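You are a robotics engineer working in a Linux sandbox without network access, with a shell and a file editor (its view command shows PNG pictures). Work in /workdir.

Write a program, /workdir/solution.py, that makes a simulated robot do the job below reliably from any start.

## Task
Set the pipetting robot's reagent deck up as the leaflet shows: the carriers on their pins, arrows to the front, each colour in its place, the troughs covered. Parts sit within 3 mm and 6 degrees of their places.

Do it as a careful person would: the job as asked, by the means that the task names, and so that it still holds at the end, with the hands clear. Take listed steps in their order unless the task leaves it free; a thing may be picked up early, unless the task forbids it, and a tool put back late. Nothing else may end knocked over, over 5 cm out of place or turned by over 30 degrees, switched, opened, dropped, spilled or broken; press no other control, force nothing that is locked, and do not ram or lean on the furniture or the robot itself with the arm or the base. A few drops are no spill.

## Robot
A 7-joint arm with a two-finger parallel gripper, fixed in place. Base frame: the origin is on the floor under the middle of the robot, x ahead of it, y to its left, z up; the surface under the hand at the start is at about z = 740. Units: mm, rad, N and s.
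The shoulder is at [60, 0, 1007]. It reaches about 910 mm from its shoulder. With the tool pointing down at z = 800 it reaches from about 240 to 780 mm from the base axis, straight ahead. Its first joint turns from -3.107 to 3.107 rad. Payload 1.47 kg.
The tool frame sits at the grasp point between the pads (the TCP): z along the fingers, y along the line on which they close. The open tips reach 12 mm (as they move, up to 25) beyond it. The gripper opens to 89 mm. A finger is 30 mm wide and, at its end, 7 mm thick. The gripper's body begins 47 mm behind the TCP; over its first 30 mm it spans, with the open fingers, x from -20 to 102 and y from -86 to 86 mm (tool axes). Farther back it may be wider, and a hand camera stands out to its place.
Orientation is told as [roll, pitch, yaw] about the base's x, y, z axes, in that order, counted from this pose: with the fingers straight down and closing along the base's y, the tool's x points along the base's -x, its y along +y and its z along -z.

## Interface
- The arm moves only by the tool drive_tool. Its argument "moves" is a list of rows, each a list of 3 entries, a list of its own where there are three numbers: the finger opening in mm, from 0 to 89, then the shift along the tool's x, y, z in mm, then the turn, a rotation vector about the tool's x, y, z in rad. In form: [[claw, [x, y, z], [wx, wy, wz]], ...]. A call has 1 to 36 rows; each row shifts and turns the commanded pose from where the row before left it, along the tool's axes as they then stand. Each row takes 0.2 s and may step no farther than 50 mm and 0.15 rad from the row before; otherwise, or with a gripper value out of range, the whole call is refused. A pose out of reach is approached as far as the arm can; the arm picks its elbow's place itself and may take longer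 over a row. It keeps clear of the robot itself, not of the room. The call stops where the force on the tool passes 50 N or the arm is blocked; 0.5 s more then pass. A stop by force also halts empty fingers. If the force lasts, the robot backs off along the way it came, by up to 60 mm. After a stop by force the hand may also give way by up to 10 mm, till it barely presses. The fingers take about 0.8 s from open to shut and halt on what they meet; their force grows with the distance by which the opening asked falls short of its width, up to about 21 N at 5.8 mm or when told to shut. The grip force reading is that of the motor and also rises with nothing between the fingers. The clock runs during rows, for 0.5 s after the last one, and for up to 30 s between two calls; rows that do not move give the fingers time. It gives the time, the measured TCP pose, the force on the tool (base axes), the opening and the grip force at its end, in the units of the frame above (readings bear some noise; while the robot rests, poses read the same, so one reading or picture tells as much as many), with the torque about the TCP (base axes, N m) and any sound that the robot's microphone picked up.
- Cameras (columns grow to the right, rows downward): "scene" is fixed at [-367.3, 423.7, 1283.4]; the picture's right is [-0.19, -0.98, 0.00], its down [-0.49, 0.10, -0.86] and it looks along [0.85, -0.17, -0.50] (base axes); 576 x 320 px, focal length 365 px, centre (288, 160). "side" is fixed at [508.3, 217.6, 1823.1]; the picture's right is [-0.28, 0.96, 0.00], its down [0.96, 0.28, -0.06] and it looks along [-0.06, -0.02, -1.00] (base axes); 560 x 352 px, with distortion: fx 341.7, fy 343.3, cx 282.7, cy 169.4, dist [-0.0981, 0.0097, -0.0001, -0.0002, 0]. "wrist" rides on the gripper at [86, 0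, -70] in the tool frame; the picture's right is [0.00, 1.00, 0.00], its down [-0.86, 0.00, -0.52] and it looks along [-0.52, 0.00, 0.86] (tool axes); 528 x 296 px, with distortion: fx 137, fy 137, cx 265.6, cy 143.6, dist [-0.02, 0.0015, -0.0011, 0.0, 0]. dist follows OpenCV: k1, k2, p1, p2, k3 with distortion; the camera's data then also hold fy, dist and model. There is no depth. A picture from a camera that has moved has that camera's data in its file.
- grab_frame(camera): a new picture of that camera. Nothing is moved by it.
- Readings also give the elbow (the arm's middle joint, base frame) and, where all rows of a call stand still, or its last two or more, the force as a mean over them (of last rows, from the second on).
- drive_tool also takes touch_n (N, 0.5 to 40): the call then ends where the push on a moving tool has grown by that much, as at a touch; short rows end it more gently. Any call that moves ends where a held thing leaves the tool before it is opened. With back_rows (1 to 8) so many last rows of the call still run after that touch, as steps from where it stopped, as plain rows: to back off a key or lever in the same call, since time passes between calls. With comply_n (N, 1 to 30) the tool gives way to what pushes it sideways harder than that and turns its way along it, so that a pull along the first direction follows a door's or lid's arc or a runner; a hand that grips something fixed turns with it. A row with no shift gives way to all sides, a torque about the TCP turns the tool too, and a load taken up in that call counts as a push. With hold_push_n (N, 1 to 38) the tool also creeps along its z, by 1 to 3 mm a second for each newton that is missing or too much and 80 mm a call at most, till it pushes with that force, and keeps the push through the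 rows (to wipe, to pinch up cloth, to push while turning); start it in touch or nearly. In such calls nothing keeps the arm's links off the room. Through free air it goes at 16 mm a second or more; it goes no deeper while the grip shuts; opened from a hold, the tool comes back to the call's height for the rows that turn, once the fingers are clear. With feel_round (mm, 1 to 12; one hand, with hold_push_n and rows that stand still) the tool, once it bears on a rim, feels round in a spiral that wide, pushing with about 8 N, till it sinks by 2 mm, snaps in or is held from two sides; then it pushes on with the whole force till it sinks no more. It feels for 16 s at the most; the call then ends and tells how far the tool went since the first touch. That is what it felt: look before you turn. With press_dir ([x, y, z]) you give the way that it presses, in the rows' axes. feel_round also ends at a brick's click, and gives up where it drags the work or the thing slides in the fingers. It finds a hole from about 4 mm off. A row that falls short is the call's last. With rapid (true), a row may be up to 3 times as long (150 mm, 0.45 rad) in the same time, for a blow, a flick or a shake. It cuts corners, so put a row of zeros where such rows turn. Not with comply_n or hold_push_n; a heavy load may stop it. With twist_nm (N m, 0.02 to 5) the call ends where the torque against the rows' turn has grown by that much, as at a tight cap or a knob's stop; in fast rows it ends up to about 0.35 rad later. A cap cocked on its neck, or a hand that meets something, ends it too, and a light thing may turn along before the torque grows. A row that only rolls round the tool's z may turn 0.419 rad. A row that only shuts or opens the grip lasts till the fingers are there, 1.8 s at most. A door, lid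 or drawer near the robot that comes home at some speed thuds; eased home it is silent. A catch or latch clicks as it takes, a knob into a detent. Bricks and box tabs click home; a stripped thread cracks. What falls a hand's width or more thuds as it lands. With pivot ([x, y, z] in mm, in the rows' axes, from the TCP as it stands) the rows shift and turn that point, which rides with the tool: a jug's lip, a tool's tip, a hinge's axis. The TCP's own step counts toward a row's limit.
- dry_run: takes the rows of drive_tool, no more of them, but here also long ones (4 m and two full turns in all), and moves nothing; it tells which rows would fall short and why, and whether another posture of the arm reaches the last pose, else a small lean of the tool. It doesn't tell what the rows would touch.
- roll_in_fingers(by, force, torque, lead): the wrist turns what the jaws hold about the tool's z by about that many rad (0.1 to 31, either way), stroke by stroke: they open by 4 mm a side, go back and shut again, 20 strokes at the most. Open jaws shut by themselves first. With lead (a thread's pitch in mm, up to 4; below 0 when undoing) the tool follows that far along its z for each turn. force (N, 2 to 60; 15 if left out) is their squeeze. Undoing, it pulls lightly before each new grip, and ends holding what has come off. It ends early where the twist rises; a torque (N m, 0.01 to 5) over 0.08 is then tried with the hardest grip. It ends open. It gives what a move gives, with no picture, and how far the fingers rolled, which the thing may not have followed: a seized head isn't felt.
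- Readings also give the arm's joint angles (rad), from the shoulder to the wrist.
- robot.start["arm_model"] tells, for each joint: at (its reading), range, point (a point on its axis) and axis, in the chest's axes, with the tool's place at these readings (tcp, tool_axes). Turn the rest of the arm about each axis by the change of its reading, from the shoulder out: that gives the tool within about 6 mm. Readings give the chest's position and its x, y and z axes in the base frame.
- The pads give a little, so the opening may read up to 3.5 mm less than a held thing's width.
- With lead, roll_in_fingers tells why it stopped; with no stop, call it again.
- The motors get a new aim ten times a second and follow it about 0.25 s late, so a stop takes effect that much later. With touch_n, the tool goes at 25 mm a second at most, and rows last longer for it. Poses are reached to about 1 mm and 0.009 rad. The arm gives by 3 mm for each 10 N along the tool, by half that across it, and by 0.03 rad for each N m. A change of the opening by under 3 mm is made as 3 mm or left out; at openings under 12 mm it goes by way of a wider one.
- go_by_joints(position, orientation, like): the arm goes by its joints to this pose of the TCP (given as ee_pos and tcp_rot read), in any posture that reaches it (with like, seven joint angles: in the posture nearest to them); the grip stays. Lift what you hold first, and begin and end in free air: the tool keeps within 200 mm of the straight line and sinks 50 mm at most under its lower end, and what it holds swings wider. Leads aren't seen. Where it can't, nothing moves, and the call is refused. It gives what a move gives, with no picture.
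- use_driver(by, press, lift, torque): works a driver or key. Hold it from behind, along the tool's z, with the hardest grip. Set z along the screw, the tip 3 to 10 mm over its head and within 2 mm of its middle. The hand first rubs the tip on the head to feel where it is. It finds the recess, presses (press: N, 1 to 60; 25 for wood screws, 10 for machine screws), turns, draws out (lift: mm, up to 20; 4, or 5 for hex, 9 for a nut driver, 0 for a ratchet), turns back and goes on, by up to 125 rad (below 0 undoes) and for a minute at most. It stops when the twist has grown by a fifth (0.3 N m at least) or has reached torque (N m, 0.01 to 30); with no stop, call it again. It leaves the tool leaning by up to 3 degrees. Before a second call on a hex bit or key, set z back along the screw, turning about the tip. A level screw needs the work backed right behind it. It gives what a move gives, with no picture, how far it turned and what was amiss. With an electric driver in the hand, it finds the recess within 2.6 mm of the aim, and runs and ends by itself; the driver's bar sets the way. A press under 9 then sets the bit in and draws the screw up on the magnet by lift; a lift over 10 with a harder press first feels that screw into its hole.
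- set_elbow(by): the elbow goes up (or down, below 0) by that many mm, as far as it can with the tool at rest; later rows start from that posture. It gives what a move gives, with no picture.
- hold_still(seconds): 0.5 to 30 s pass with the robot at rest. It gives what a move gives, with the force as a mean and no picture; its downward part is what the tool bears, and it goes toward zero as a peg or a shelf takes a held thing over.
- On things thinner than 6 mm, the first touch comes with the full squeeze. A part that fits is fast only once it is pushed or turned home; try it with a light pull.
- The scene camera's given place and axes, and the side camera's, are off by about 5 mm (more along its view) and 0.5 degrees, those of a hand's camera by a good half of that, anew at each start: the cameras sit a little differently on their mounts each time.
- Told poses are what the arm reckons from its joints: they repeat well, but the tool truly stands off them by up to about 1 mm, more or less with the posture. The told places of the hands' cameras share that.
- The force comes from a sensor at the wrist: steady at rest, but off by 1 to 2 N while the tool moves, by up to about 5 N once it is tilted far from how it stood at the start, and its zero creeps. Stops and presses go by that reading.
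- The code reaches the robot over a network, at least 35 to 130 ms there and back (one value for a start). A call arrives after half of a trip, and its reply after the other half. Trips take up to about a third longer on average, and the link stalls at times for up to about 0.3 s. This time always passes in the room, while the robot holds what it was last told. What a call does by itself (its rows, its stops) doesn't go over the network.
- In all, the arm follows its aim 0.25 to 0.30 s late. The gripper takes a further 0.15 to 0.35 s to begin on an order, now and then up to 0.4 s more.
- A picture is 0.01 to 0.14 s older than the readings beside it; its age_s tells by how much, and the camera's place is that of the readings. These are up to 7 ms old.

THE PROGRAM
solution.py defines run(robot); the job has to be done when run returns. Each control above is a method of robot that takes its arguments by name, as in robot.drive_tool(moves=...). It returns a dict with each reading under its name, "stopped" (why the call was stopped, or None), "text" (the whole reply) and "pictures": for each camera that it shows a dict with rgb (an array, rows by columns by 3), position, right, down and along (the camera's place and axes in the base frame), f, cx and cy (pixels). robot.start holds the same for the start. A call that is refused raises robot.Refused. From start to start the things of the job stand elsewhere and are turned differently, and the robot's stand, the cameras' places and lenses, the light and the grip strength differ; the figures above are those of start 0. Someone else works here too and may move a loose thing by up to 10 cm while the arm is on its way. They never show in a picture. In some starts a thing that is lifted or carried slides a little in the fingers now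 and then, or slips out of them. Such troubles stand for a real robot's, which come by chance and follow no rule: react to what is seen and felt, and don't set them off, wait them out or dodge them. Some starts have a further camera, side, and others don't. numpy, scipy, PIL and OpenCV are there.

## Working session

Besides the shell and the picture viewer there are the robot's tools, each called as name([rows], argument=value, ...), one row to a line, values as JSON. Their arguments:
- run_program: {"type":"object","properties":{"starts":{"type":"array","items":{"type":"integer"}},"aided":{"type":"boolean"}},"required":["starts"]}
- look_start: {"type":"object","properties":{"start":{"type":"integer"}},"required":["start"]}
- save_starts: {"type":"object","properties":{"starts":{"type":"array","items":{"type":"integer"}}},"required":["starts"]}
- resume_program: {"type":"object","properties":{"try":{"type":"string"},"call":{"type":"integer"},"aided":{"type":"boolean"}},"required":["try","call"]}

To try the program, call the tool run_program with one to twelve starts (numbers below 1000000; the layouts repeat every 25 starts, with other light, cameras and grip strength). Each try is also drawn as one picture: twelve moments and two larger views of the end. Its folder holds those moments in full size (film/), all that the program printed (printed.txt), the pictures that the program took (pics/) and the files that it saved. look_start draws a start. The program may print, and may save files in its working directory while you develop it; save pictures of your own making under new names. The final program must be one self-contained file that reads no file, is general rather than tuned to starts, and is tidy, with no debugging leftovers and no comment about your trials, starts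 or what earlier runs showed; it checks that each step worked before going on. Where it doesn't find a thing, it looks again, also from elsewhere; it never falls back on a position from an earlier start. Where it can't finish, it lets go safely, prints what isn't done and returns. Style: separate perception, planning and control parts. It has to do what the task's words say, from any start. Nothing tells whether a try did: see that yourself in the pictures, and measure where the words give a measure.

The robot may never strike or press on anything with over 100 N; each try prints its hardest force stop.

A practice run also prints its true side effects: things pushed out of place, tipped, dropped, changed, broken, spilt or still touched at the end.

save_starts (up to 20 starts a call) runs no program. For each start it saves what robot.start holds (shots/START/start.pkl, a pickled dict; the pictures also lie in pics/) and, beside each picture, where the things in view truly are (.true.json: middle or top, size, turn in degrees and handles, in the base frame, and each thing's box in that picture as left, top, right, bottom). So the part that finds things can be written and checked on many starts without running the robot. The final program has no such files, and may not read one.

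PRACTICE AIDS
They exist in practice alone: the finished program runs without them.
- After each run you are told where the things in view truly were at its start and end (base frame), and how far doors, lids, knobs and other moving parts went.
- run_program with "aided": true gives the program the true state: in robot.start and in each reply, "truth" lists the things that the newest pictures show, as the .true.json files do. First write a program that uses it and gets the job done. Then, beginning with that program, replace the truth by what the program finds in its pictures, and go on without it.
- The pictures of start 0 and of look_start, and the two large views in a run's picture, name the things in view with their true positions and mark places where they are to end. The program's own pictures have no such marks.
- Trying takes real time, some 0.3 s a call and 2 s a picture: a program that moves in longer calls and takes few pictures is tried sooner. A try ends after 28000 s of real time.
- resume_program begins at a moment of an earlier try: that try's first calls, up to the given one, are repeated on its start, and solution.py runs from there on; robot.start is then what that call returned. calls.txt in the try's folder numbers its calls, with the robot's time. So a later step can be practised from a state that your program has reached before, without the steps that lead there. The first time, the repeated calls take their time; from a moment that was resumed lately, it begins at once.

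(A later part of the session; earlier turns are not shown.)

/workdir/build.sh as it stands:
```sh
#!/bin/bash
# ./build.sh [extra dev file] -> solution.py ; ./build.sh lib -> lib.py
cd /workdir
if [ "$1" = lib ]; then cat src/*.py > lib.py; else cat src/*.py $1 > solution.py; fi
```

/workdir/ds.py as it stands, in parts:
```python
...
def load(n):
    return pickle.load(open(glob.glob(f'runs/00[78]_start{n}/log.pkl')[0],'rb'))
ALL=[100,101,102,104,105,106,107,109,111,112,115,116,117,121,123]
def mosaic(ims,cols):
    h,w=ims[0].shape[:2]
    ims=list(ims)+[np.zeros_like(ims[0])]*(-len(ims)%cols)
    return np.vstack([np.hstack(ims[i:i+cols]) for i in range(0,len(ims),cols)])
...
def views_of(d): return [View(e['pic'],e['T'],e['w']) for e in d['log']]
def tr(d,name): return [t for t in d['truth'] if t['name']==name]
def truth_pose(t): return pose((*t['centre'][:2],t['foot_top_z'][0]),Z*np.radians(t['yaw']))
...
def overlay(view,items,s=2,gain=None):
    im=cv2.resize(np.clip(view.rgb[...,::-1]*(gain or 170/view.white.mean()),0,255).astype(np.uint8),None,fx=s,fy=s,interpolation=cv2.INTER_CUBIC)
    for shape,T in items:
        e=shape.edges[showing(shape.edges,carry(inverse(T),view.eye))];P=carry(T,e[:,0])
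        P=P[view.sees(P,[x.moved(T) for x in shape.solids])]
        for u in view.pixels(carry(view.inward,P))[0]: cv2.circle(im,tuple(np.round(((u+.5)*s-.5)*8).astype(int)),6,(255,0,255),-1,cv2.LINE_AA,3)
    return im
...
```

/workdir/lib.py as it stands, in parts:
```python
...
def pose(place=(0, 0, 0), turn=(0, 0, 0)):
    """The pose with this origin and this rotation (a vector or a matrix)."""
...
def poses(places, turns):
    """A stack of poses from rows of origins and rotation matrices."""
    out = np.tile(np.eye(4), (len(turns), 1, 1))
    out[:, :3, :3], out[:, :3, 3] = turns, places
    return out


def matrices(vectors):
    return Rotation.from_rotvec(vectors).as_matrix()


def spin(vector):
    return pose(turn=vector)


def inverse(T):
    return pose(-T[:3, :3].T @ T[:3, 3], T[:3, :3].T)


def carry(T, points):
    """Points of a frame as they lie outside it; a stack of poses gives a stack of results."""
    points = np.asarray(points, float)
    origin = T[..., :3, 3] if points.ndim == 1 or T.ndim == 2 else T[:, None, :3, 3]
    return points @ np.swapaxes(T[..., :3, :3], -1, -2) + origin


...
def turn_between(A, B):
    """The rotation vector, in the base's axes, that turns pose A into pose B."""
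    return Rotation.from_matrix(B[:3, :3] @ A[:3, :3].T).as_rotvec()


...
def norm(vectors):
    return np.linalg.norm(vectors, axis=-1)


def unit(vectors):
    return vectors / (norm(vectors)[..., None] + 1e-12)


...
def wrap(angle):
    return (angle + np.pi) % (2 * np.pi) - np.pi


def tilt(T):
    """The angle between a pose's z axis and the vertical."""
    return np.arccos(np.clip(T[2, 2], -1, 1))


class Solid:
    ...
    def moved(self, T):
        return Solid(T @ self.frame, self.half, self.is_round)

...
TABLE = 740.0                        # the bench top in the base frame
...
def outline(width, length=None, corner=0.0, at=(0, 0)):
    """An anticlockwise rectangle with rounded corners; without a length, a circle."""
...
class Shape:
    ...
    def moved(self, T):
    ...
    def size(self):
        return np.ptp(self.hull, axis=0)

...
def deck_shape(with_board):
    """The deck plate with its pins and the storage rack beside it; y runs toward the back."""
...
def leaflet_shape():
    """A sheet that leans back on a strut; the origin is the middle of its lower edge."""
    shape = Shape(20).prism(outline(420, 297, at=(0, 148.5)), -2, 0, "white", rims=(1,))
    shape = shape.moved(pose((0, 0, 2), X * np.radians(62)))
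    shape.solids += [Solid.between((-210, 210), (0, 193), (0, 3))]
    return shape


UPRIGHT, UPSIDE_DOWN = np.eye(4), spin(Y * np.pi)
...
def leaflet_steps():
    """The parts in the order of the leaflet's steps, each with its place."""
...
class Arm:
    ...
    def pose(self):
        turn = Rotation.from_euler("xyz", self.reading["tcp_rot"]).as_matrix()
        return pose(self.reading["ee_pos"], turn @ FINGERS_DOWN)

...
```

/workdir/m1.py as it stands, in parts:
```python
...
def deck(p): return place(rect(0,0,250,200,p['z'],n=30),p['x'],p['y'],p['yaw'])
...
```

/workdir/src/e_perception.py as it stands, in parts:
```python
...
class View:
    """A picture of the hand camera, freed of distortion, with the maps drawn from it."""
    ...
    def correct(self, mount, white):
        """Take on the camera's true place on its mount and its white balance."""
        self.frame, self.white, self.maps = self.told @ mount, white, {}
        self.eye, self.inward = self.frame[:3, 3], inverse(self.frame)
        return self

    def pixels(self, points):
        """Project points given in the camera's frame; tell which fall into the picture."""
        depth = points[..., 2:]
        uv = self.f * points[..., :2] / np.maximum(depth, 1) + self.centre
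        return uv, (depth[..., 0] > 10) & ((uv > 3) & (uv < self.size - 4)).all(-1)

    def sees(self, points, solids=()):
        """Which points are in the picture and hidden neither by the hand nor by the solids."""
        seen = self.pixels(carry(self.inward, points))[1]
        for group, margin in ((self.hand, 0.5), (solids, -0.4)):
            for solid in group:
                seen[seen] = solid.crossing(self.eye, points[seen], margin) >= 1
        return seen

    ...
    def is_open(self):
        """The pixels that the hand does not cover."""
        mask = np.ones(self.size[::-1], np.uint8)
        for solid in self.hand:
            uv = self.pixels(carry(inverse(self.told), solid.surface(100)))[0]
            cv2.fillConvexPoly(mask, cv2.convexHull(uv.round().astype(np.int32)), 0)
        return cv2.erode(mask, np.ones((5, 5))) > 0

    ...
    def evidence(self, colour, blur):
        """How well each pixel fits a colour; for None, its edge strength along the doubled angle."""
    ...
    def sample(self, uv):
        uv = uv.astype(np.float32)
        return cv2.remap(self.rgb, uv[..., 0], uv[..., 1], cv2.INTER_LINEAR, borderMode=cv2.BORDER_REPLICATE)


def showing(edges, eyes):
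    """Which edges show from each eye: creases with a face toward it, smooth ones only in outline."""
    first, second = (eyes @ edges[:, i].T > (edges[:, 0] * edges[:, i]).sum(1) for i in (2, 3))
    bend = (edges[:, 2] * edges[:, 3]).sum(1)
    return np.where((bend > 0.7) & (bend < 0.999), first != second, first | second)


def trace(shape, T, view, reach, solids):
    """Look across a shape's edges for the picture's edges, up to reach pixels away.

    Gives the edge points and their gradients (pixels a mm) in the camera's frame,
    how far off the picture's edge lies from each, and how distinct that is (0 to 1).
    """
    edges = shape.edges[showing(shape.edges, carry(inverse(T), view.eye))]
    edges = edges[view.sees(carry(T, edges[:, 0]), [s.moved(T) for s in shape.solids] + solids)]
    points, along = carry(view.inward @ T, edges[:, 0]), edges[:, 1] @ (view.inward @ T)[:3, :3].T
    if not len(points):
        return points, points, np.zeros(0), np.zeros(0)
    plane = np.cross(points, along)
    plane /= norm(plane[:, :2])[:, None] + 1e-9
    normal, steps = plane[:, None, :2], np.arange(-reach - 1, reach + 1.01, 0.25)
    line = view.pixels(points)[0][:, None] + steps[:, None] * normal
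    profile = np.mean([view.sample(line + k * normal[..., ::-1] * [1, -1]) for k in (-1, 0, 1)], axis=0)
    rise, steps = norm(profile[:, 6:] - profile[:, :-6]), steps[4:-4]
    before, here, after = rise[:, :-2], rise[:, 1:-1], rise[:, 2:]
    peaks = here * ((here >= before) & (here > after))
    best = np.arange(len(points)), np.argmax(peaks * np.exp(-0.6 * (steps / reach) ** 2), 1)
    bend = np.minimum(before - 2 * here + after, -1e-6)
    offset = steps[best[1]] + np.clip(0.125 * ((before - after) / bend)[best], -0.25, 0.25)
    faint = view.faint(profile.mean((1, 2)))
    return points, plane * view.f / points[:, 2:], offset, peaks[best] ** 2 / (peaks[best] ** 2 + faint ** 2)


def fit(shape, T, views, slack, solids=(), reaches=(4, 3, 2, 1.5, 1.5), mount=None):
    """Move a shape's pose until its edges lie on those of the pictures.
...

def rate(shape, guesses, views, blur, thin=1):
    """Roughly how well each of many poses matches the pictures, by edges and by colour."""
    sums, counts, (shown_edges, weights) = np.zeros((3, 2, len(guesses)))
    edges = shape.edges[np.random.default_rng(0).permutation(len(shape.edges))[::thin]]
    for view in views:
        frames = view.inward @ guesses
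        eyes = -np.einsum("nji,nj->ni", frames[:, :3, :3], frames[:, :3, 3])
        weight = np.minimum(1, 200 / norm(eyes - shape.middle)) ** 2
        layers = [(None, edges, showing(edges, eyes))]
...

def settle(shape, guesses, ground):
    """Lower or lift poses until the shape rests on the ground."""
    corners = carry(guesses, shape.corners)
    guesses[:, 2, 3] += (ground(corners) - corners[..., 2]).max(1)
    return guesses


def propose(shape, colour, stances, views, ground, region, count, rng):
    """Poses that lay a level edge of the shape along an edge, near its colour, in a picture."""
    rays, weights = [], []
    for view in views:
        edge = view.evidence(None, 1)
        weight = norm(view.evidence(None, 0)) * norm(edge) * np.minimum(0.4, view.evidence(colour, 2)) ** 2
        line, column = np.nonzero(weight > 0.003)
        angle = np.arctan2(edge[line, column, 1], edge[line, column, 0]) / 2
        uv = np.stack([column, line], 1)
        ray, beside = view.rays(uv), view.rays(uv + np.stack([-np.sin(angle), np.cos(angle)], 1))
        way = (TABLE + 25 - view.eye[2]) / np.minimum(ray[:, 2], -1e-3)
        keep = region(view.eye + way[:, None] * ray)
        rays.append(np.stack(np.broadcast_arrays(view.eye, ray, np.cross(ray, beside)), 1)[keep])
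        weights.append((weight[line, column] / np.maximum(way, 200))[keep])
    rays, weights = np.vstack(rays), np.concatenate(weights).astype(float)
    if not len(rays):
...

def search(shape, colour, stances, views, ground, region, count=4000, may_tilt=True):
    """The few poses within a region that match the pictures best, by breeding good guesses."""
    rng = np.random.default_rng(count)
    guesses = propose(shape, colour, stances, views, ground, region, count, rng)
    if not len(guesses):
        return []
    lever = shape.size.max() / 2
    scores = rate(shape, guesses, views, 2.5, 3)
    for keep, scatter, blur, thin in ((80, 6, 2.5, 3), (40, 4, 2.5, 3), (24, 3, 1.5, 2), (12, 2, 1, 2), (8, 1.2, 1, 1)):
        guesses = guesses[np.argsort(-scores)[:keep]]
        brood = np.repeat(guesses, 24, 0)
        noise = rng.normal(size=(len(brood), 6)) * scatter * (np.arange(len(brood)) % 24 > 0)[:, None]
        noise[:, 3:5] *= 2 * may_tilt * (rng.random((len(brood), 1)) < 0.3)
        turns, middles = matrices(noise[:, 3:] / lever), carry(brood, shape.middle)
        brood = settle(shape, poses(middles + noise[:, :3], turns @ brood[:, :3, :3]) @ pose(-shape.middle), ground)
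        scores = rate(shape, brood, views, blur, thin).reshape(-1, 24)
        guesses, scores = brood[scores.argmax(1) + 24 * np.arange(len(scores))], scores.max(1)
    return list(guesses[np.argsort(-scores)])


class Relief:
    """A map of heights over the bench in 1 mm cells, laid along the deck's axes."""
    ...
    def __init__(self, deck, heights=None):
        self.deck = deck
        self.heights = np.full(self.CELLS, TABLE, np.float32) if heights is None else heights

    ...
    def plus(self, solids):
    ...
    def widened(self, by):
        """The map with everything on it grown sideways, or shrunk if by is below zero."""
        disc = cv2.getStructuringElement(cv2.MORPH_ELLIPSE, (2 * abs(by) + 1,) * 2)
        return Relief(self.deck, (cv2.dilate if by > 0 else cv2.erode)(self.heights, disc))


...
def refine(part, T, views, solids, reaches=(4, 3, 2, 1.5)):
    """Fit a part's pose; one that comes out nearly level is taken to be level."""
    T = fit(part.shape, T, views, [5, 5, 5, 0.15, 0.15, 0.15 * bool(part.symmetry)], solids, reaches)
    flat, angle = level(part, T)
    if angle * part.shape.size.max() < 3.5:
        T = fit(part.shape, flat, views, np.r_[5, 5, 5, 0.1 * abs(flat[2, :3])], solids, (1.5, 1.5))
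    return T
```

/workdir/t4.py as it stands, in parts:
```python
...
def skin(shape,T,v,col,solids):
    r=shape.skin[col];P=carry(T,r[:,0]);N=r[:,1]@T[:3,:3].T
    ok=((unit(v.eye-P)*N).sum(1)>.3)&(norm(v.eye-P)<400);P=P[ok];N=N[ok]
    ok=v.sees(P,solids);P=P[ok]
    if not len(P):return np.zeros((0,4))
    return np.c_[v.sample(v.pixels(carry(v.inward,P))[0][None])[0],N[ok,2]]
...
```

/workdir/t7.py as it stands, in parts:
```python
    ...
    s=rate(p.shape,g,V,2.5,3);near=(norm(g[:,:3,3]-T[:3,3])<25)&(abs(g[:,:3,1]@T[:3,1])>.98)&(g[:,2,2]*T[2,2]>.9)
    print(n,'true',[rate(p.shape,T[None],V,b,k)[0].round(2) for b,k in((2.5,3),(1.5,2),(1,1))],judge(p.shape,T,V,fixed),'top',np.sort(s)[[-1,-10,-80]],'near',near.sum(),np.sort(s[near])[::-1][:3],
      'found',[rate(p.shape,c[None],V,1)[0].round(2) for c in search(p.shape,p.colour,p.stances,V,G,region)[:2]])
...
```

View /workdir/v/a.png

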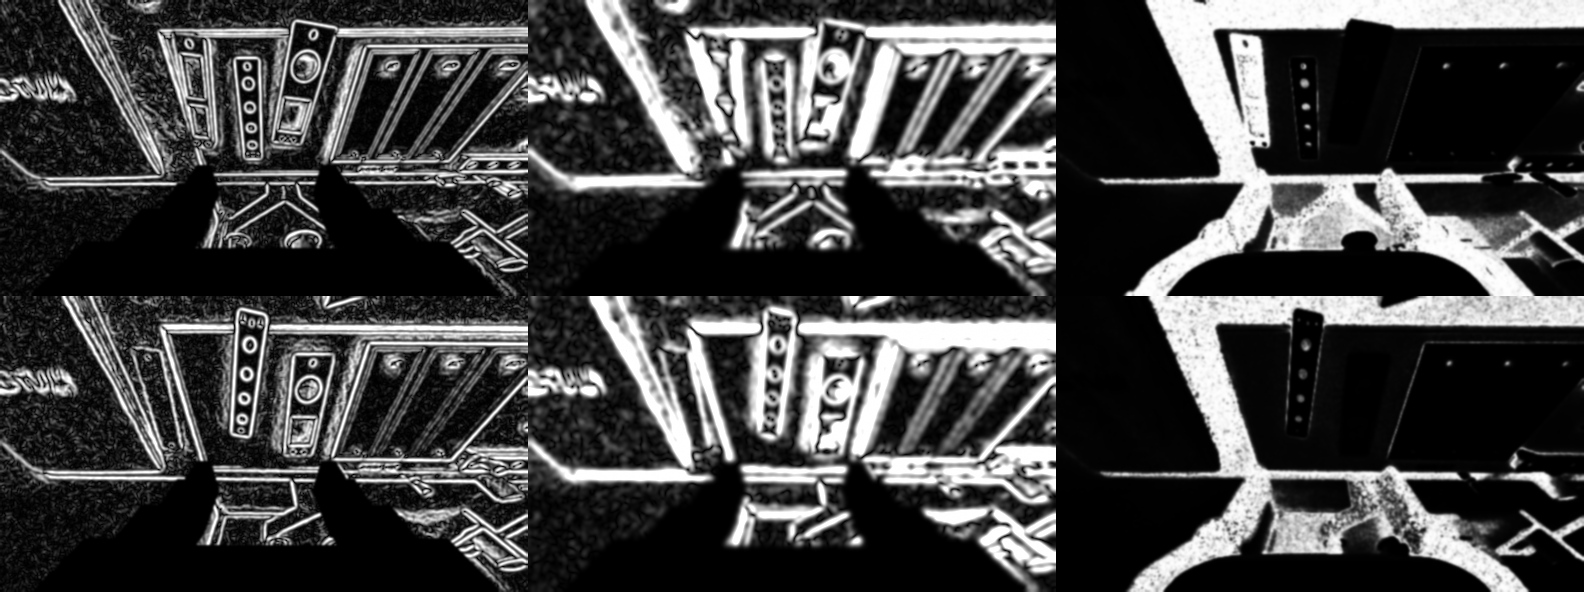

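```bash
cd /workdir && python - <<'E'
s=open('src/e_perception.py').read()
a=s.index('def rate(');b=s.index('def settle(')
s=s[:a]+'''def matches(shape, guesses, views, blur, thin=1, solids=None):
    """How well each of many poses fits the pictures: in colour and in edges, both 0 to 1,
    and how many edges it shows.  Lengthwise and crosswise edges must both be there.
    """
    edges = shape.edges[np.random.default_rng(0).permutation(len(shape.edges))[::thin]]
    lengthwise = abs(edges[:, 1, shape.size.argmax()]) > 0.99
    layers = [(1, None, edges[lengthwise]), (2, None, edges[~lengthwise])]
    layers += [(0, colour, rows[::thin * (1 + len(rows) // 150)]) for colour, rows in shape.skin.items()]
    sums, counts, shown = np.zeros((3, 3, len(guesses)))
    for view in views:
        frames = view.inward @ guesses
        eyes = -np.einsum("nji,nj->ni", frames[:, :3, :3], frames[:, :3, 3])
        weight = np.minimum(1, 200 / norm(eyes - shape.middle)) ** 3
        for group, colour, rows in layers:
            facing = eyes @ rows[:, 1].T > (rows[:, 0] * rows[:, 1]).sum(1) + 30 if colour else showing(rows, eyes)
            guess, row = np.nonzero(facing)
            points = carry(frames, rows[:, 0])[guess, row]
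            uv, seen = view.pixels(points)
            column, line = np.rint(uv * seen[:, None]).astype(int).T
            seen &= view.is_open[line, column] if solids is None else view.sees(carry(view.frame, points), solids)
            value = view.evidence(colour, blur)[line, column]
            if not colour:
                along = np.einsum("nij,nj->ni", frames[guess, :3, :3], rows[row, 1])
                x, y = unit(along[:, :2] - points[:, :2] * (along[:, 2:] / points[:, 2:])).T
                value = value[:, 0] * (y * y - x * x) - value[:, 1] * 2 * x * y
            sums[group] += weight * np.bincount(guess, value * seen, len(guesses))
            counts[group] += weight * np.bincount(guess, seen, len(guesses))
            shown[group] += weight * (facing.sum(1) if group else 1 / len(shape.skin))
    means = sums / (counts + 3 / thin)
    edge = 2 / (1 / np.maximum(means[1:] + 0.1, 0.01)).sum(0) - 0.1
    return means[0], edge, shown[1:].sum(0) / shown[0]


def rate(shape, guesses, views, blur, thin=1, solids=None):
    """One figure to rank poses by: of two equal fits, the one that explains more edges wins."""
    colour, edge, shown = matches(shape, guesses, views, blur, thin, solids)
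    return colour * (edge + 0.05) * np.sqrt(shown)


'''+s[b:]
s=s.replace('''        guesses = guesses[np.argsort(-scores)[:keep]]
''','''        guesses = guesses[leaders(carry(guesses, shape.middle), scores, keep)]
''')
s=s.replace('''def search(''','''def leaders(spots, scores, count):
    """Pick the best, but with a handicap for each better one that lies near."""
    best = np.argsort(-scores)[:600]
    rivals = np.tril(norm(spots[best, None] - spots[best]) < 30, -1).sum(1)
    return best[np.argsort(-scores[best] / (1 + rivals / count) ** 2)[:count]]


def search(''')
open('src/e_perception.py','w').write(s)
E
cat >> ds.py <<'E'
def judge(shape,T,V,solids=()):
    so=[s.moved(T) for s in shape.solids]+list(solids)
    c,e,n=matches(shape,T[None],V,.7,1,so);return np.r_[c,e,c*(e+.05)*np.sqrt(n)]
E
sed -i "s/'found',.*/'found',[judge(p.shape,refine(p,c,V,fixed),V,fixed) for c in search(p.shape,p.colour,p.stances,V,G,region)[:4]])/; s/\[rate(p.shape,T\[None\],V,b,k)\[0\].round(2) for b,k in((2.5,3),(1.5,2),(1,1))\]/np.array([rate(p.shape,T[None],V,b,k)[0] for b,k in((2.5,3),(1.5,2),(1,1))])/" t7.py
./build.sh lib;export OMP_NUM_THREADS=1 OPENBLAS_NUM_THREADS=1; python t7.py 100 102 106 109 115 117 121 123
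```

```text
100 true [3.13 4.41 6.  ] [0.79 0.48 5.64] top [4.38 3.25 1.11] near 17 [1.61 1.6  1.31] found [array([0.85, 0.56, 7.14]), array([0.8 , 0.71, 7.76]), array([0.82, 0.48, 6.  ]), array([0.76, 0.58, 6.11])]
102 true [3.2  4.27 6.22] [0.8  0.53 6.01] top [4.8  2.19 1.12] near 12 [3.01 1.33 1.24] found [array([0.79, 0.52, 6.2 ]), array([0.78, 0.49, 5.8 ]), array([0.84, 0.5 , 5.46]), array([0.83, 0.5 , 6.28])]
106 true [3.39 4.43 6.04] [0.75 0.51 5.65] top [4.32 2.71 1.01] near 24 [2.94 2.71 2.69] found [array([0.82, 0.45, 4.88]), array([0.81, 0.46, 4.92]), array([0.81, 0.43, 4.52]), array([0.78, 0.38, 3.76])]
109 true [2.84 3.88 5.45] [0.74 0.48 5.22] top [4.57 2.09 1.02] near 28 [2.89 1.83 1.19] found [array([0.82, 0.46, 5.77]), array([0.84, 0.56, 6.49]), array([0.82, 0.57, 6.22]), array([0.72, 0.38, 3.8 ])]
115 true [3.53 5.21 6.96] [0.82 0.55 6.75] top [5.2  3.31 1.18] near 22 [3.31 3.13 3.09] found [array([0.88, 0.55, 6.83]), array([0.8 , 0.55, 6.37]), array([0.79, 0.48, 5.82]), array([0.82, 0.39, 5.01])]
117 true [3.01 4.15 5.31] [0.9  0.45 4.88] top [4.1  3.08 1.06] near 1 [-0.14] found [array([0.72, 0.56, 5.88]), array([0.73, 0.53, 5.74]), array([0.77, 0.5 , 5.25]), array([0.76, 0.48, 5.54])]
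121 true [3.55 5.02 6.7 ] [0.8  0.52 6.33] top [4.17 2.49 1.04] near 18 [1.72 1.56 1.3 ] found [array([0.81, 0.35, 3.64]), array([0.81, 0.3 , 3.09]), array([0.8 , 0.48, 5.5 ]), array([0.79, 0.49, 5.92])]
123 true [3.47 4.86 6.57] [0.8  0.54 6.28] top [4.22 3.46 1.07] near 24 [3.24 2.62 2.58] found [array([0.78, 0.44, 4.33]), array([0.76, 0.49, 4.79]), array([0.72, 0.55, 5.3 ]), array([0.66, 0.68, 6.18])]
```

```bash
cd /workdir && cat > t8.py <<'E'
from ds import *
import time,sys
np.set_printoptions(precision=2,suppress=True,linewidth=160)
DK=deck_shape(True);cal=pickle.load(open('cal.pkl','rb'));ims=[]
for n in map(int,sys.argv[1:]):
    d=load(n);V=views_of(d);D,m,white=cal[n];D=pose((*D[:2,3],740),Z*np.arctan2(D[1,0],D[0,0]))
    for v in V:v.correct(m,white)
    V=[V[i] for i in(1,6,7,8,9,10,11,12,13)]
    fixed=DK.moved(D).solids;G=Relief(D).plus(fixed).widened(-2)
    region=lambda p:(lambda q:(abs(q[...,0])<500)&(q[...,1]>-220)&(q[...,1]<330))(carry(inverse(D),p))
    p=leaflet_steps()[0]
    for c in search(p.shape,p.colour,p.stances,V,G,region)[:4]:
        c=refine(p,c,V,fixed);print(n,carry(inverse(D)@c,p.shape.middle),(inverse(D)@c)[:3,1],c[2,:3],judge(p.shape,c,V,fixed))
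        v=max(V,key=lambda v:v.sees(carry(c,p.shape.hull)).mean()/norm(v.eye-c[:3,3])**2)
        u=v.pixels(carry(v.inward@c,p.shape.middle))[0]*2
        ims.append(cv2.getRectSubPix(overlay(v,[(p.shape,c)],2,2),(380,260),tuple(u)))
cv2.imwrite('v/a.png',mosaic(ims,4))
E
export OMP_NUM_THREADS=1 OPENBLAS_NUM_THREADS=1; python t8.py 100 117 123
```

```text
100 [-168.61  121.05   50.24] [ 0.97 -0.03  0.24] [-0.97  0.24 -0.05] [0.85 0.56 7.14]
100 [-36.55 125.11  36.13] [-0.99 -0.02  0.12] [ 0.98  0.12 -0.15] [0.8  0.71 7.76]
100 [-85.38 123.37  33.72] [ 1.   -0.    0.01] [-1.    0.01 -0.05] [0.82 0.48 6.  ]
100 [  7.47 125.27  34.62] [1.   0.   0.01] [-0.99  0.01 -0.15] [0.76 0.58 6.11]
117 [-53.78 126.02  17.82] [ 1.   0.  -0.1] [-0.99 -0.1  -0.1 ] [0.72 0.56 5.88]
117 [110.33 121.3   86.92] [ 0.13 -0.1   0.99] [-0.13  0.99 -0.1 ] [0.73 0.53 5.74]
117 [ 98.62 127.88  17.34] [ 1. -0. -0.] [-0.99 -0.   -0.16] [0.77 0.5  5.25]
117 [-16.28 126.86  22.74] [1.   0.01 0.  ] [-1.    0.   -0.08] [0.76 0.48 5.54]
123 [-230.08  127.73   20.56] [-1.    0.   -0.01] [ 0.99 -0.01 -0.13] [0.78 0.44 4.33]
123 [-202.43  127.38   23.63] [-0.99  0.02 -0.12] [ 0.98 -0.12 -0.14] [0.76 0.49 4.79]
123 [-143.48  126.65   29.04] [ 0.99  0.02 -0.13] [-0.98 -0.13 -0.14] [0.72 0.55 5.3 ]
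123 [  3.74 125.35  39.11] [ 1.   -0.01  0.05] [-0.99  0.05 -0.14] [0.66 0.68 6.18]
```

View /workdir/v/a.png

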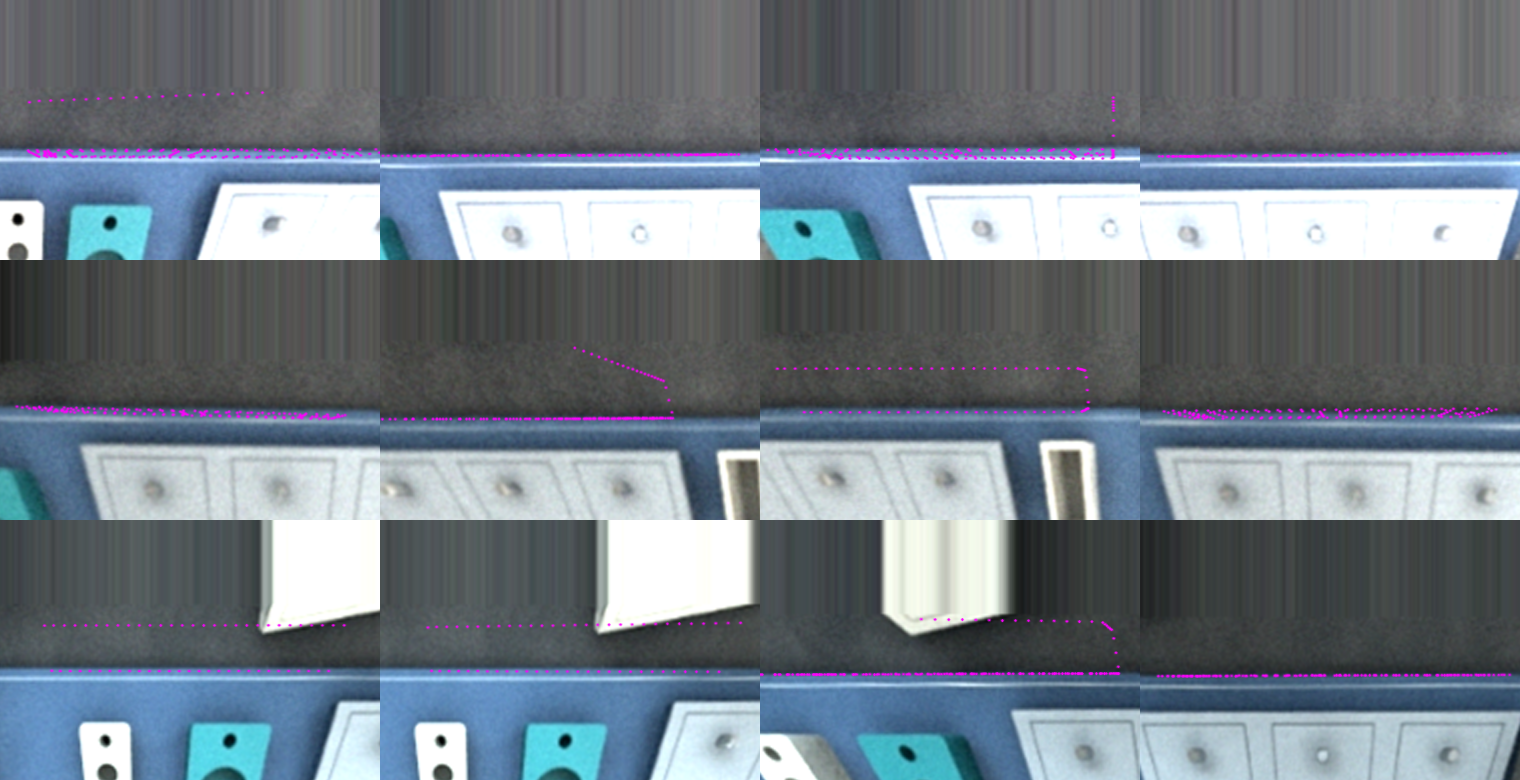

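```bash
cd /workdir && python - <<'E'
s=open('src/e_perception.py').read()
a=s.index('def showing(');b=s.index('def trace(')
s=s[:a]+'''def facing(points, normals, eyes):
    """The cosine between each face's normal and the way to each eye."""
    squares = (eyes ** 2).sum(-1)[..., None] - 2 * eyes @ points.T + (points ** 2).sum(1)
    return (eyes @ normals.T - (points * normals).sum(1)) / np.sqrt(squares + 1)


def showing(edges, eyes):
    """Which edges show from each eye: marks and creases on faces toward it, smooth edges in outline."""
    first, second = (facing(edges[:, 0], edges[:, i], eyes) for i in (2, 3))
    bend = (edges[:, 2] * edges[:, 3]).sum(1)
    return np.where((bend > 0.7) & (bend < 0.999), first * second < 0,
                    np.maximum(first, second) > np.where(bend > 0.7, 0.4, 0.15))


'''+s[b:]
s=s.replace('''            facing = eyes @ rows[:, 1].T > (rows[:, 0] * rows[:, 1]).sum(1) + 30 if colour else showing(rows, eyes)
            guess, row = np.nonzero(facing)
''','''            guess, row = np.nonzero(facing(rows[:, 0], rows[:, 1], eyes) > 0.25 if colour else showing(rows, eyes))
''')
s=s.replace('''            counts[group] += weight * np.bincount(guess, seen, len(guesses))
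            shown[group] += weight * (facing.sum(1) if group else 1 / len(shape.skin))
''','''            number = np.bincount(guess, seen, len(guesses))
            counts[group] += weight * number
            shown[group] = np.maximum(shown[group], number)
''').replace("shown[1:].sum(0) / shown[0]","shown[1:].sum(0)")
open('src/e_perception.py','w').write(s)
E
./build.sh lib;export OMP_NUM_THREADS=1 OPENBLAS_NUM_THREADS=1; python t7.py 100 102 106 109 > o1.txt & python t7.py 115 117 121 123;wait; cat o1.txt
```

```text
115 true [3.52 5.25 6.96] [0.83 0.55 6.75] top [3.29 1.98 0.86] near 22 [3.29 3.19 3.1 ] found [array([0.82, 0.55, 6.74]), array([0.83, 0.55, 6.75]), array([0.72, 0.49, 5.31]), array([0.8 , 0.31, 2.51])]
117 true [2.68 3.82 5.  ] [0.9  0.42 4.61] top [1.74 1.41 0.74] near 1 [-0.14] found [array([0.82, 0.28, 3.76]), array([0.79, 0.25, 3.26]), array([0.75, 0.3 , 2.07]), array([0.63, 0.22, 2.31])]
121 true [3.56 5.09 6.67] [0.8  0.52 5.83] top [2.43 1.38 0.81] near 18 [1.71 1.6  1.32] found [array([0.8 , 0.52, 5.83]), array([0.72, 0.46, 4.65]), array([0.86, 0.45, 4.06]), array([0.76, 0.36, 3.19])]
123 true [3.54 5.06 6.83] [0.8  0.54 5.99] top [3.29 1.67 0.72] near 24 [3.29 2.66 2.64] found [array([0.8 , 0.54, 5.99]), array([0.8 , 0.54, 5.99]), array([0.8 , 0.54, 5.99]), array([0.69, 0.48, 4.67])]
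100 true [3.19 4.5  6.13] [0.79 0.48 5.28] top [2.01 1.49 0.76] near 17 [1.64 1.64 1.32] found [array([0.79, 0.48, 5.28]), array([0.79, 0.48, 5.26]), array([0.79, 0.48, 5.28]), array([0.69, 0.45, 4.4 ])]
102 true [3.32 4.48 6.54] [0.8  0.53 6.23] top [3.13 1.37 0.83] near 12 [3.13 1.4  1.29] found [array([0.8 , 0.53, 6.22]), array([0.8 , 0.53, 6.22]), array([0.8 , 0.53, 6.23]), array([0.7 , 0.48, 5.05])]
106 true [3.57 4.76 6.48] [0.79 0.51 6.01] top [3.   1.79 0.81] near 24 [3.   2.78 2.69] found [array([0.79, 0.51, 6.03]), array([0.79, 0.51, 6.03]), array([0.79, 0.51, 6.01]), array([0.79, 0.51, 6.03])]
109 true [2.91 4.02 5.63] [0.74 0.48 4.93] top [2.96 1.37 0.76] near 28 [2.96 1.87 1.2 ] found [array([0.74, 0.48, 4.92]), array([0.74, 0.48, 4.92]), array([0.66, 0.44, 4.1 ]), array([0.66, 0.44, 4.1 ])]
```

```bash
cd /workdir && python - <<'E'
s=open('src/e_perception.py').read()
s=s.replace('''        weight = norm(view.evidence(None, 0)) * norm(edge) * np.minimum(0.4, view.evidence(colour, 2)) ** 2
        line, column = np.nonzero(weight > 0.003)
''','''        strength = norm(edge)
        is_ridge = (strength > 0.4) & (strength > 0.85 * cv2.dilate(strength, np.ones((3, 3))))
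        weight = is_ridge * view.evidence(colour, 2)
        line, column = np.nonzero(weight > 0.05)
''')
s=s.replace('''        turns, middles = matrices(noise[:, 3:] / lever), carry(brood, shape.middle)
        brood = settle(shape, poses(middles + noise[:, :3], turns @ brood[:, :3, :3]) @ pose(-shape.middle), ground)
''','''        middles = carry(brood, shape.middle) + np.einsum("nij,nj->ni", brood[:, :3, :3], noise[:, :3] * stretch)
        brood = poses(middles, matrices(noise[:, 3:] / lever) @ brood[:, :3, :3]) @ pose(-shape.middle)
        brood = settle(shape, brood, ground)
''').replace('''    lever = shape.size.max() / 2
''','''    lever, stretch = shape.size.max() / 2, np.clip(shape.size / 60, 0.7, 3)
''')
open('src/e_perception.py','w').write(s)
E
sed -i 's/V,G,region)\[:4\]/V,G,region,int(os.environ.get("N",4000)))[:4]/; s/import time,sys/import time,sys,os/' t7.py
./build.sh lib;export OMP_NUM_THREADS=1 OPENBLAS_NUM_THREADS=1; (for n in 4000 4001 4002 ; do N=$n python t7.py 117; done > o1.txt) & for n in 12000 12001 12002; do N=$n python t7.py 117; done;wait; cat o1.txt; python t7.py 100 109
```

```text
117 true [2.68 3.82 5.  ] [0.9  0.42 4.61] top [2.65 1.37 0.84] near 2 [2.65 1.79] found [array([0.9 , 0.42, 4.59]), array([0.9 , 0.42, 4.6 ]), array([0.71, 0.31, 2.4 ]), array([0.69, 0.3 , 2.34])]
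117 true [2.68 3.82 5.  ] [0.9  0.42 4.61] top [2.65 1.37 0.84] near 2 [2.65 1.79] found [array([0.9 , 0.42, 4.6 ]), array([0.88, 0.28, 3.2 ]), array([0.72, 0.43, 2.9 ]), array([0.77, 0.31, 2.2 ])]
117 true [2.68 3.82 5.  ] [0.9  0.42 4.61] top [2.65 1.37 0.84] near 2 [2.65 1.79] found [array([0.79, 0.25, 3.26]), array([0.75, 0.29, 2.1 ]), array([0.72, 0.32, 2.31]), array([0.67, 0.27, 2.19])]
117 true [2.68 3.82 5.  ] [0.9  0.42 4.61] top [2.65 1.37 0.84] near 2 [2.65 1.79] found [array([0.9 , 0.45, 4.83]), array([0.82, 0.27, 3.61]), array([0.75, 0.29, 2.11]), array([0.81, 0.27, 2.11])]
117 true [2.68 3.82 5.  ] [0.9  0.42 4.61] top [2.65 1.37 0.84] near 2 [2.65 1.79] found [array([0.8 , 0.25, 3.29]), array([0.73, 0.4 , 2.78]), array([0.78, 0.24, 2.07]), array([0.63, 0.24, 1.5 ])]
117 true [2.68 3.82 5.  ] [0.9  0.42 4.61] top [2.65 1.37 0.84] near 2 [2.65 1.79] found [array([0.9 , 0.45, 4.82]), array([0.8 , 0.25, 3.31]), array([0.82, 0.27, 3.6 ]), array([0.76, 0.29, 2.08])]
100 true [3.19 4.5  6.13] [0.79 0.48 5.28] top [2.93 1.67 0.88] near 25 [2.93 2.56 2.38] found [array([0.79, 0.48, 5.28]), array([0.79, 0.48, 5.28]), array([0.79, 0.48, 5.25]), array([0.69, 0.45, 4.4 ])]
109 true [2.91 4.02 5.63] [0.74 0.48 4.93] top [2.01 1.36 0.77] near 32 [2.01 1.83 1.78] found [array([0.66, 0.44, 4.1 ]), array([0.66, 0.44, 4.1 ]), array([0.66, 0.44, 4.1 ]), array([0.66, 0.44, 4.1 ])]
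```

```bash
cd /workdir && python - <<'E'
s=open('src/e_perception.py').read()
s=s.replace("np.full(self.CELLS, TABLE, np.float32)","np.full(self.CELLS, deck[2, 3], np.float32)")
s=s.replace("def search(shape, colour, stances, views, ground, region, count=4000, may_tilt=True):","def search(shape, colour, stances, views, ground, region, count, rng):")
s=s.replace("    rng = np.random.default_rng(count)\n","").replace("2 * may_tilt * (","2 * (len(stances) > 1) * (")
s+='''

class Bench:
    """What is known of the bench: the deck, the leaflet, the parts and the camera's errors."""

    def __init__(self):
        self.parts, self.rng = leaflet_steps(), np.random.default_rng(0)
        self.board, self.plate, self.sheet = deck_shape(True), deck_shape(False), leaflet_shape()
        self.deck = self.leaflet = self.white = self.floor = None
        self.mount = np.eye(4)

    def view(self, picture, tool, opening):
        view = View(picture, tool, opening)
        return view if self.white is None else view.correct(self.mount, self.white)

    def loose_solids(self, without=None):
        solids = [] if self.leaflet is None else [solid.moved(self.leaflet) for solid in self.sheet.solids]
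        return solids + [solid for part in self.parts if part is not without and part.pose is not None
                         for solid in part.solids]

    def solids(self, without=None):
        return [solid.moved(self.deck) for solid in self.board.solids] + self.loose_solids(without)

    def goal(self, part):
        return (self.deck if part.bearer is None else part.bearer.pose) @ pose(part.seat)

    def miss(self, part):
        """How far a part is from its place, in mm and in rad."""
        off = inverse(self.goal(part)) @ part.pose
        turns = np.arctan2(off[1, 0], off[0, 0]) * part.symmetry
        return norm(off[:3, 3]), max(tilt(off), abs(wrap(turns)) / max(1, part.symmetry))

    def _find_standing(self, shape, colour, views, table, region):
        """The pose of a large thing that stands upright on the bench, or None."""
        found = search(shape, colour, [UPRIGHT], views, lambda p: np.full(p.shape[:-1], table), region, 4000, self.rng)
        if not found:
            return None
        found = np.array([fit(shape, T, views, [20, 20, 0, 0, 0, 0.1], reaches=(6, 4, 3, 2)) for T in found[:4]])
        colour, edge, shown = matches(shape, found, views, 1)
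        best = np.argmax(colour * edge)
        note('standing', colour, edge, shown)
        return found[best] if colour[best] > 0.4 and edge[best] > 0.35 and shown[best] > 30 else None

    def find_deck(self, views):
        self.deck = self._find_standing(self.board, "plate", views, TABLE, lambda p: norm(p[..., :2]) < 900)
        if self.deck is not None:
            self.floor = Relief(self.deck).plus(self.solids())
        return self.deck is not None

    def find_leaflet(self, views):
        behind = lambda points: carry(inverse(self.deck), points)[..., 1] > 120
        self.leaflet = self._find_standing(self.sheet, "white", views, self.deck[2, 3], behind)
        return self.leaflet is not None

    def calibrate(self, views):
        """Fit the camera's mount and white balance to views of the deck plate from several sides."""
        deck, self.mount = fit(self.plate, self.deck, views, [10, 10, 1, 0.005, 0.005, 0.03],
                               reaches=(8, 6, 4, 3, 2, 1.5, 1.5), mount=np.eye(4))
        self.deck = pose(deck[:3, 3], Z * np.arctan2(deck[1, 0], deck[0, 0]))
        self.floor = Relief(self.deck).plus(self.solids())
        skin = self.plate.skin["plate"]
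        points = carry(self.deck, skin[skin[:, 1, 2] > 0.9, 0])
        samples = [view.sample(view.pixels(carry(view.inward, points))[0][None])[0, view.sees(points)] for view in views]
        self.white = np.median(np.vstack(samples), axis=0)
        for view in views:
            view.correct(self.mount, self.white)
        return self.shows(self.plate, self.deck, views, [])

    @staticmethod
    def shows(shape, T, views, solids):
        """Whether the pictures bear out that the shape has this pose."""
        colour, edge, shown = matches(shape, T[None], views, 0.7, 1, [s.moved(T) for s in shape.solids] + solids)
        note('shows', colour, edge, shown)
        return colour[0] > 0.4 and edge[0] > 0.25 and shown[0] > 12

    def find(self, part, views, near=None, radius=0.0, effort=1):
        """Search for a part near a point, or all over the bench, and note its pose if it is found."""
        def region(points):
            x, y, _ = np.moveaxis(carry(inverse(self.deck), points), -1, 0)
            inside = (abs(x) < 580) & (y > -230) & (y < 400)
            return inside if near is None else inside & (norm((points - near)[..., :2]) < radius)

        solids, ground = self.solids(part), self.floor.plus(self.loose_solids(part)).widened(-2)
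        found = search(part.shape, part.colour, part.stances, views, ground, region, 3000 * effort, self.rng)[:3]
        found += [] if part.pose is None else [part.pose]
        best = self._best(part, found, views, solids)
        if best is not None and part.symmetry == 1:
            best = self._best(part, [best, best @ spin(Z * np.pi)], views, solids)
        note('find', part, best, views)
        if best is None or not self.shows(part.shape, best, views, solids):
            return False
        part.pose = best
        return True

    @staticmethod
    def _best(part, guesses, views, solids):
        fitted = [refine(part, T, views, solids) for T in guesses]
        return max(fitted, default=None, key=lambda T: rate(
            part.shape, T[None], views, 0.7, 1, [s.moved(T) for s in part.shape.solids] + solids)[0])

    def update(self, part, views):
        """Refit a part where it was last seen; tell whether the newest picture still shows it there."""
        solids = self.solids(part)
        T = refine(part, part.pose, views, solids, (3, 2, 1.5))
        note('update', part, T, views)
        if not self.shows(part.shape, T, views[-1:], solids):
            return False
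        part.pose = T
        return True

    def in_hand(self, part, expected, view):
        """The pose of a held part, which can only have slid or turned along the pads."""
        closing = view.tool[:3, 1]
        T = fit_along(part.shape, expected, view, closing)
        note('in hand', part, T, [view])
        return T if self.shows(part.shape, T, [view], []) else None

    def seat_as_seen(self, part, view, held):
        """A part's place as it shows in a picture from just above it."""
        shape, T = (self.plate, self.deck) if part.bearer is None else (part.bearer.shape, part.bearer.pose)
        solids = [s.moved(held) for s in part.shape.solids] + self.loose_solids(part.bearer)
        return fit(shape, T, [view], [0.6, 0.6, 0, 0, 0, 0.5 / shape.size.max()], solids, (2, 1.5, 1.5)) @ pose(part.seat)
'''
open('src/e_perception.py','w').write(s)
E
cat > note.py <<'E'
def note(*a): pass
E
sed -i 's#cat src/\*.py > lib.py#cat src/*.py note.py > lib.py#' build.sh; ./build.sh lib
cat > t9.py <<'E'
from ds import *
import lib,time
np.set_printoptions(precision=2,suppress=True,linewidth=160)
lib.note=lambda *a:print('    ',*a)
for n in ALL:
    d=load(n);V=views_of(d);B=Bench();t=time.time()
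    print(n,B.find_deck(V[:1]),B.calibrate(V[1:6]),B.find_leaflet(V[1:6]),round(time.time()-t,1))
    L=tr(d,'deck leaflet')[0];T0=truth_pose(L)@pose((0,-96.5,0))
    if B.leaflet is not None: e=inverse(T0)@B.leaflet;print('   leaflet',e[:3,3],np.degrees(turn_between(np.eye(4),e)))
cv2.imwrite('v/a.png',mosaic([overlay(v,[(B.sheet,T0)],1.2) for v in V[2:6]],2))
E
python t9.py
```

```text
     standing [0.74 0.74 0.74 0.74] [0.56 0.55 0.56 0.55] [303. 303. 303. 303.]
     shows [0.99] [0.72] [130.]
     standing [0.6 0.6 0.6 0.6] [0.46 0.46 0.46 0.46] [32. 32. 32. 32.]
100 True True True 1.2
   leaflet [-0.89  0.93 -0.75] [-0.    0.   -0.78]
     standing [0.64 0.63 0.64 0.64] [0.44 0.44 0.44 0.44] [274. 274. 274. 274.]
     shows [0.99] [0.72] [125.]
     standing [0.7 0.7 0.7 0.7] [0.47 0.47 0.47 0.47] [34. 34. 34. 34.]
101 True True True 1.2
   leaflet [-1.79  0.06  0.27] [-0.   -0.    0.56]
     standing [0.76 0.76 0.72 0.72] [0.54 0.53 0.36 0.36] [262. 262. 185. 184.]
     shows [0.96] [0.69] [129.]
     standing [0.72 0.71 0.7  0.72] [0.41 0.43 0.44 0.42] [33. 32. 32. 33.]
102 True True True 1.1
   leaflet [0.4  3.   0.25] [-0.    0.    0.21]
     standing [0.75 0.75 0.75 0.75] [0.38 0.38 0.38 0.38] [237. 237. 237. 237.]
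     shows [0.98] [0.74] [128.]
     standing [0.79 0.79 0.79 0.79] [0.49 0.49 0.49 0.49] [36. 36. 36. 36.]
104 True True True 1.2
   leaflet [0.51 1.52 0.18] [ 0.   -0.   -0.44]
     standing [0.66 0.66 0.66 0.66] [0.5 0.5 0.5 0.5] [269. 269. 269. 269.]
     shows [0.98] [0.71] [130.]
     standing [0.76 0.76 0.76 0.7 ] [0.53 0.53 0.53 0.44] [34. 34. 34. 36.]
105 True True True 1.1
   leaflet [ 1.12  1.22 -0.12] [ 0.   -0.    0.29]
     standing [0.74 0.74 0.74 0.74] [0.43 0.43 0.43 0.43] [201. 201. 201. 201.]
     shows [0.96] [0.69] [128.]
     standing [0.75 0.75 0.75 0.75] [0.49 0.49 0.49 0.49] [37. 37. 37. 37.]
106 True True True 1.2
   leaflet [-1.38  2.3   0.03] [ 0.   -0.   -0.29]
     standing [0.48 0.48 0.48 0.34] [0.43 0.43 0.43 0.15] [238. 238. 238. 267.]
     shows [0.99] [0.76] [129.]
     standing [0.77 0.77 0.77 0.77] [0.57 0.57 0.57 0.57] [33. 33. 33. 33.]
107 True True True 1.1
   leaflet [2.12 1.62 0.03] [ 0.   -0.    0.65]
     standing [0.49 0.49 0.49 0.49] [0.54 0.54 0.54 0.54] [249. 249. 249. 249.]
     shows [0.98] [0.72] [128.]
     standing [0.65 0.65 0.65 0.67] [0.49 0.49 0.49 0.32] [37. 37. 37. 38.]
109 True True True 1.1
   leaflet [-0.11  1.43 -1.08] [-0.    0.   -0.17]
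     standing [0.59 0.59 0.59 0.46] [0.46 0.46 0.46 0.29] [258. 258. 258. 266.]
     shows [0.98] [0.72] [129.]
     standing [0.78 0.78 0.78 0.78] [0.57 0.57 0.59 0.57] [36. 36. 36. 36.]
111 True True True 1.1
   leaflet [ 1.36  1.32 -0.3 ] [-0.   0.   0.2]
     standing [0.56 0.55 0.55 0.57] [0.54 0.37 0.36 0.27] [215. 160. 162. 149.]
     shows [0.98] [0.72] [130.]
     standing [0.73 0.73 0.73 0.73] [0.5 0.5 0.5 0.5] [36. 36. 36. 36.]
112 True True True 1.1
   leaflet [-1.21  1.9  -0.1 ] [-0.   -0.    0.09]
     standing [0.78 0.78 0.78 0.78] [0.46 0.46 0.46 0.46] [293. 293. 293. 293.]
     shows [0.97] [0.72] [129.]
     standing [0.66 0.66 0.66 0.66] [0.5 0.5 0.5 0.5] [37. 37. 37. 37.]
115 True True True 1.2
   leaflet [-1.19  0.17 -0.13] [-0.   -0.    0.11]
     standing [0.62 0.62 0.62 0.62] [0.46 0.47 0.47 0.47] [258. 258. 258. 258.]
     shows [0.98] [0.71] [129.]
     standing [0.67 0.67 0.67 0.67] [0.45 0.45 0.45 0.45] [39. 39. 39. 39.]
116 True True True 1.2
   leaflet [ 1.7   1.7  -0.22] [-0.   -0.    0.24]
     standing [0.69 0.7  0.69 0.69] [0.49 0.49 0.49 0.49] [280. 280. 280. 280.]
     shows [0.96] [0.72] [129.]
     standing [0.76 0.76 0.76 0.76] [0.62 0.62 0.62 0.62] [34. 34. 34. 34.]
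117 True True True 1.2
   leaflet [-1.4  -1.07 -1.01] [ 0.    0.   -0.34]
     standing [0.69 0.69 0.69 0.69] [0.54 0.54 0.54 0.54] [270. 270. 270. 270.]
     shows [0.99] [0.75] [130.]
     standing [0.53 0.53 0.53 0.53] [0.5 0.5 0.5 0.2] [35. 35. 35. 36.]
121 True True True 1.2
   leaflet [ 0.96  1.47 -0.4 ] [-0.   -0.    0.76]
     standing [0.63 0.63 0.63 0.57] [0.57 0.57 0.57 0.44] [226. 226. 226. 195.]
     shows [0.98] [0.74] [129.]
     standing [0.6 0.6 0.6 0.6] [0.57 0.57 0.55 0.57] [35. 35. 35. 35.]
123 True True True 1.0
   leaflet [-1.52  1.06 -0.44] [ 0.    0.   -0.17]
```

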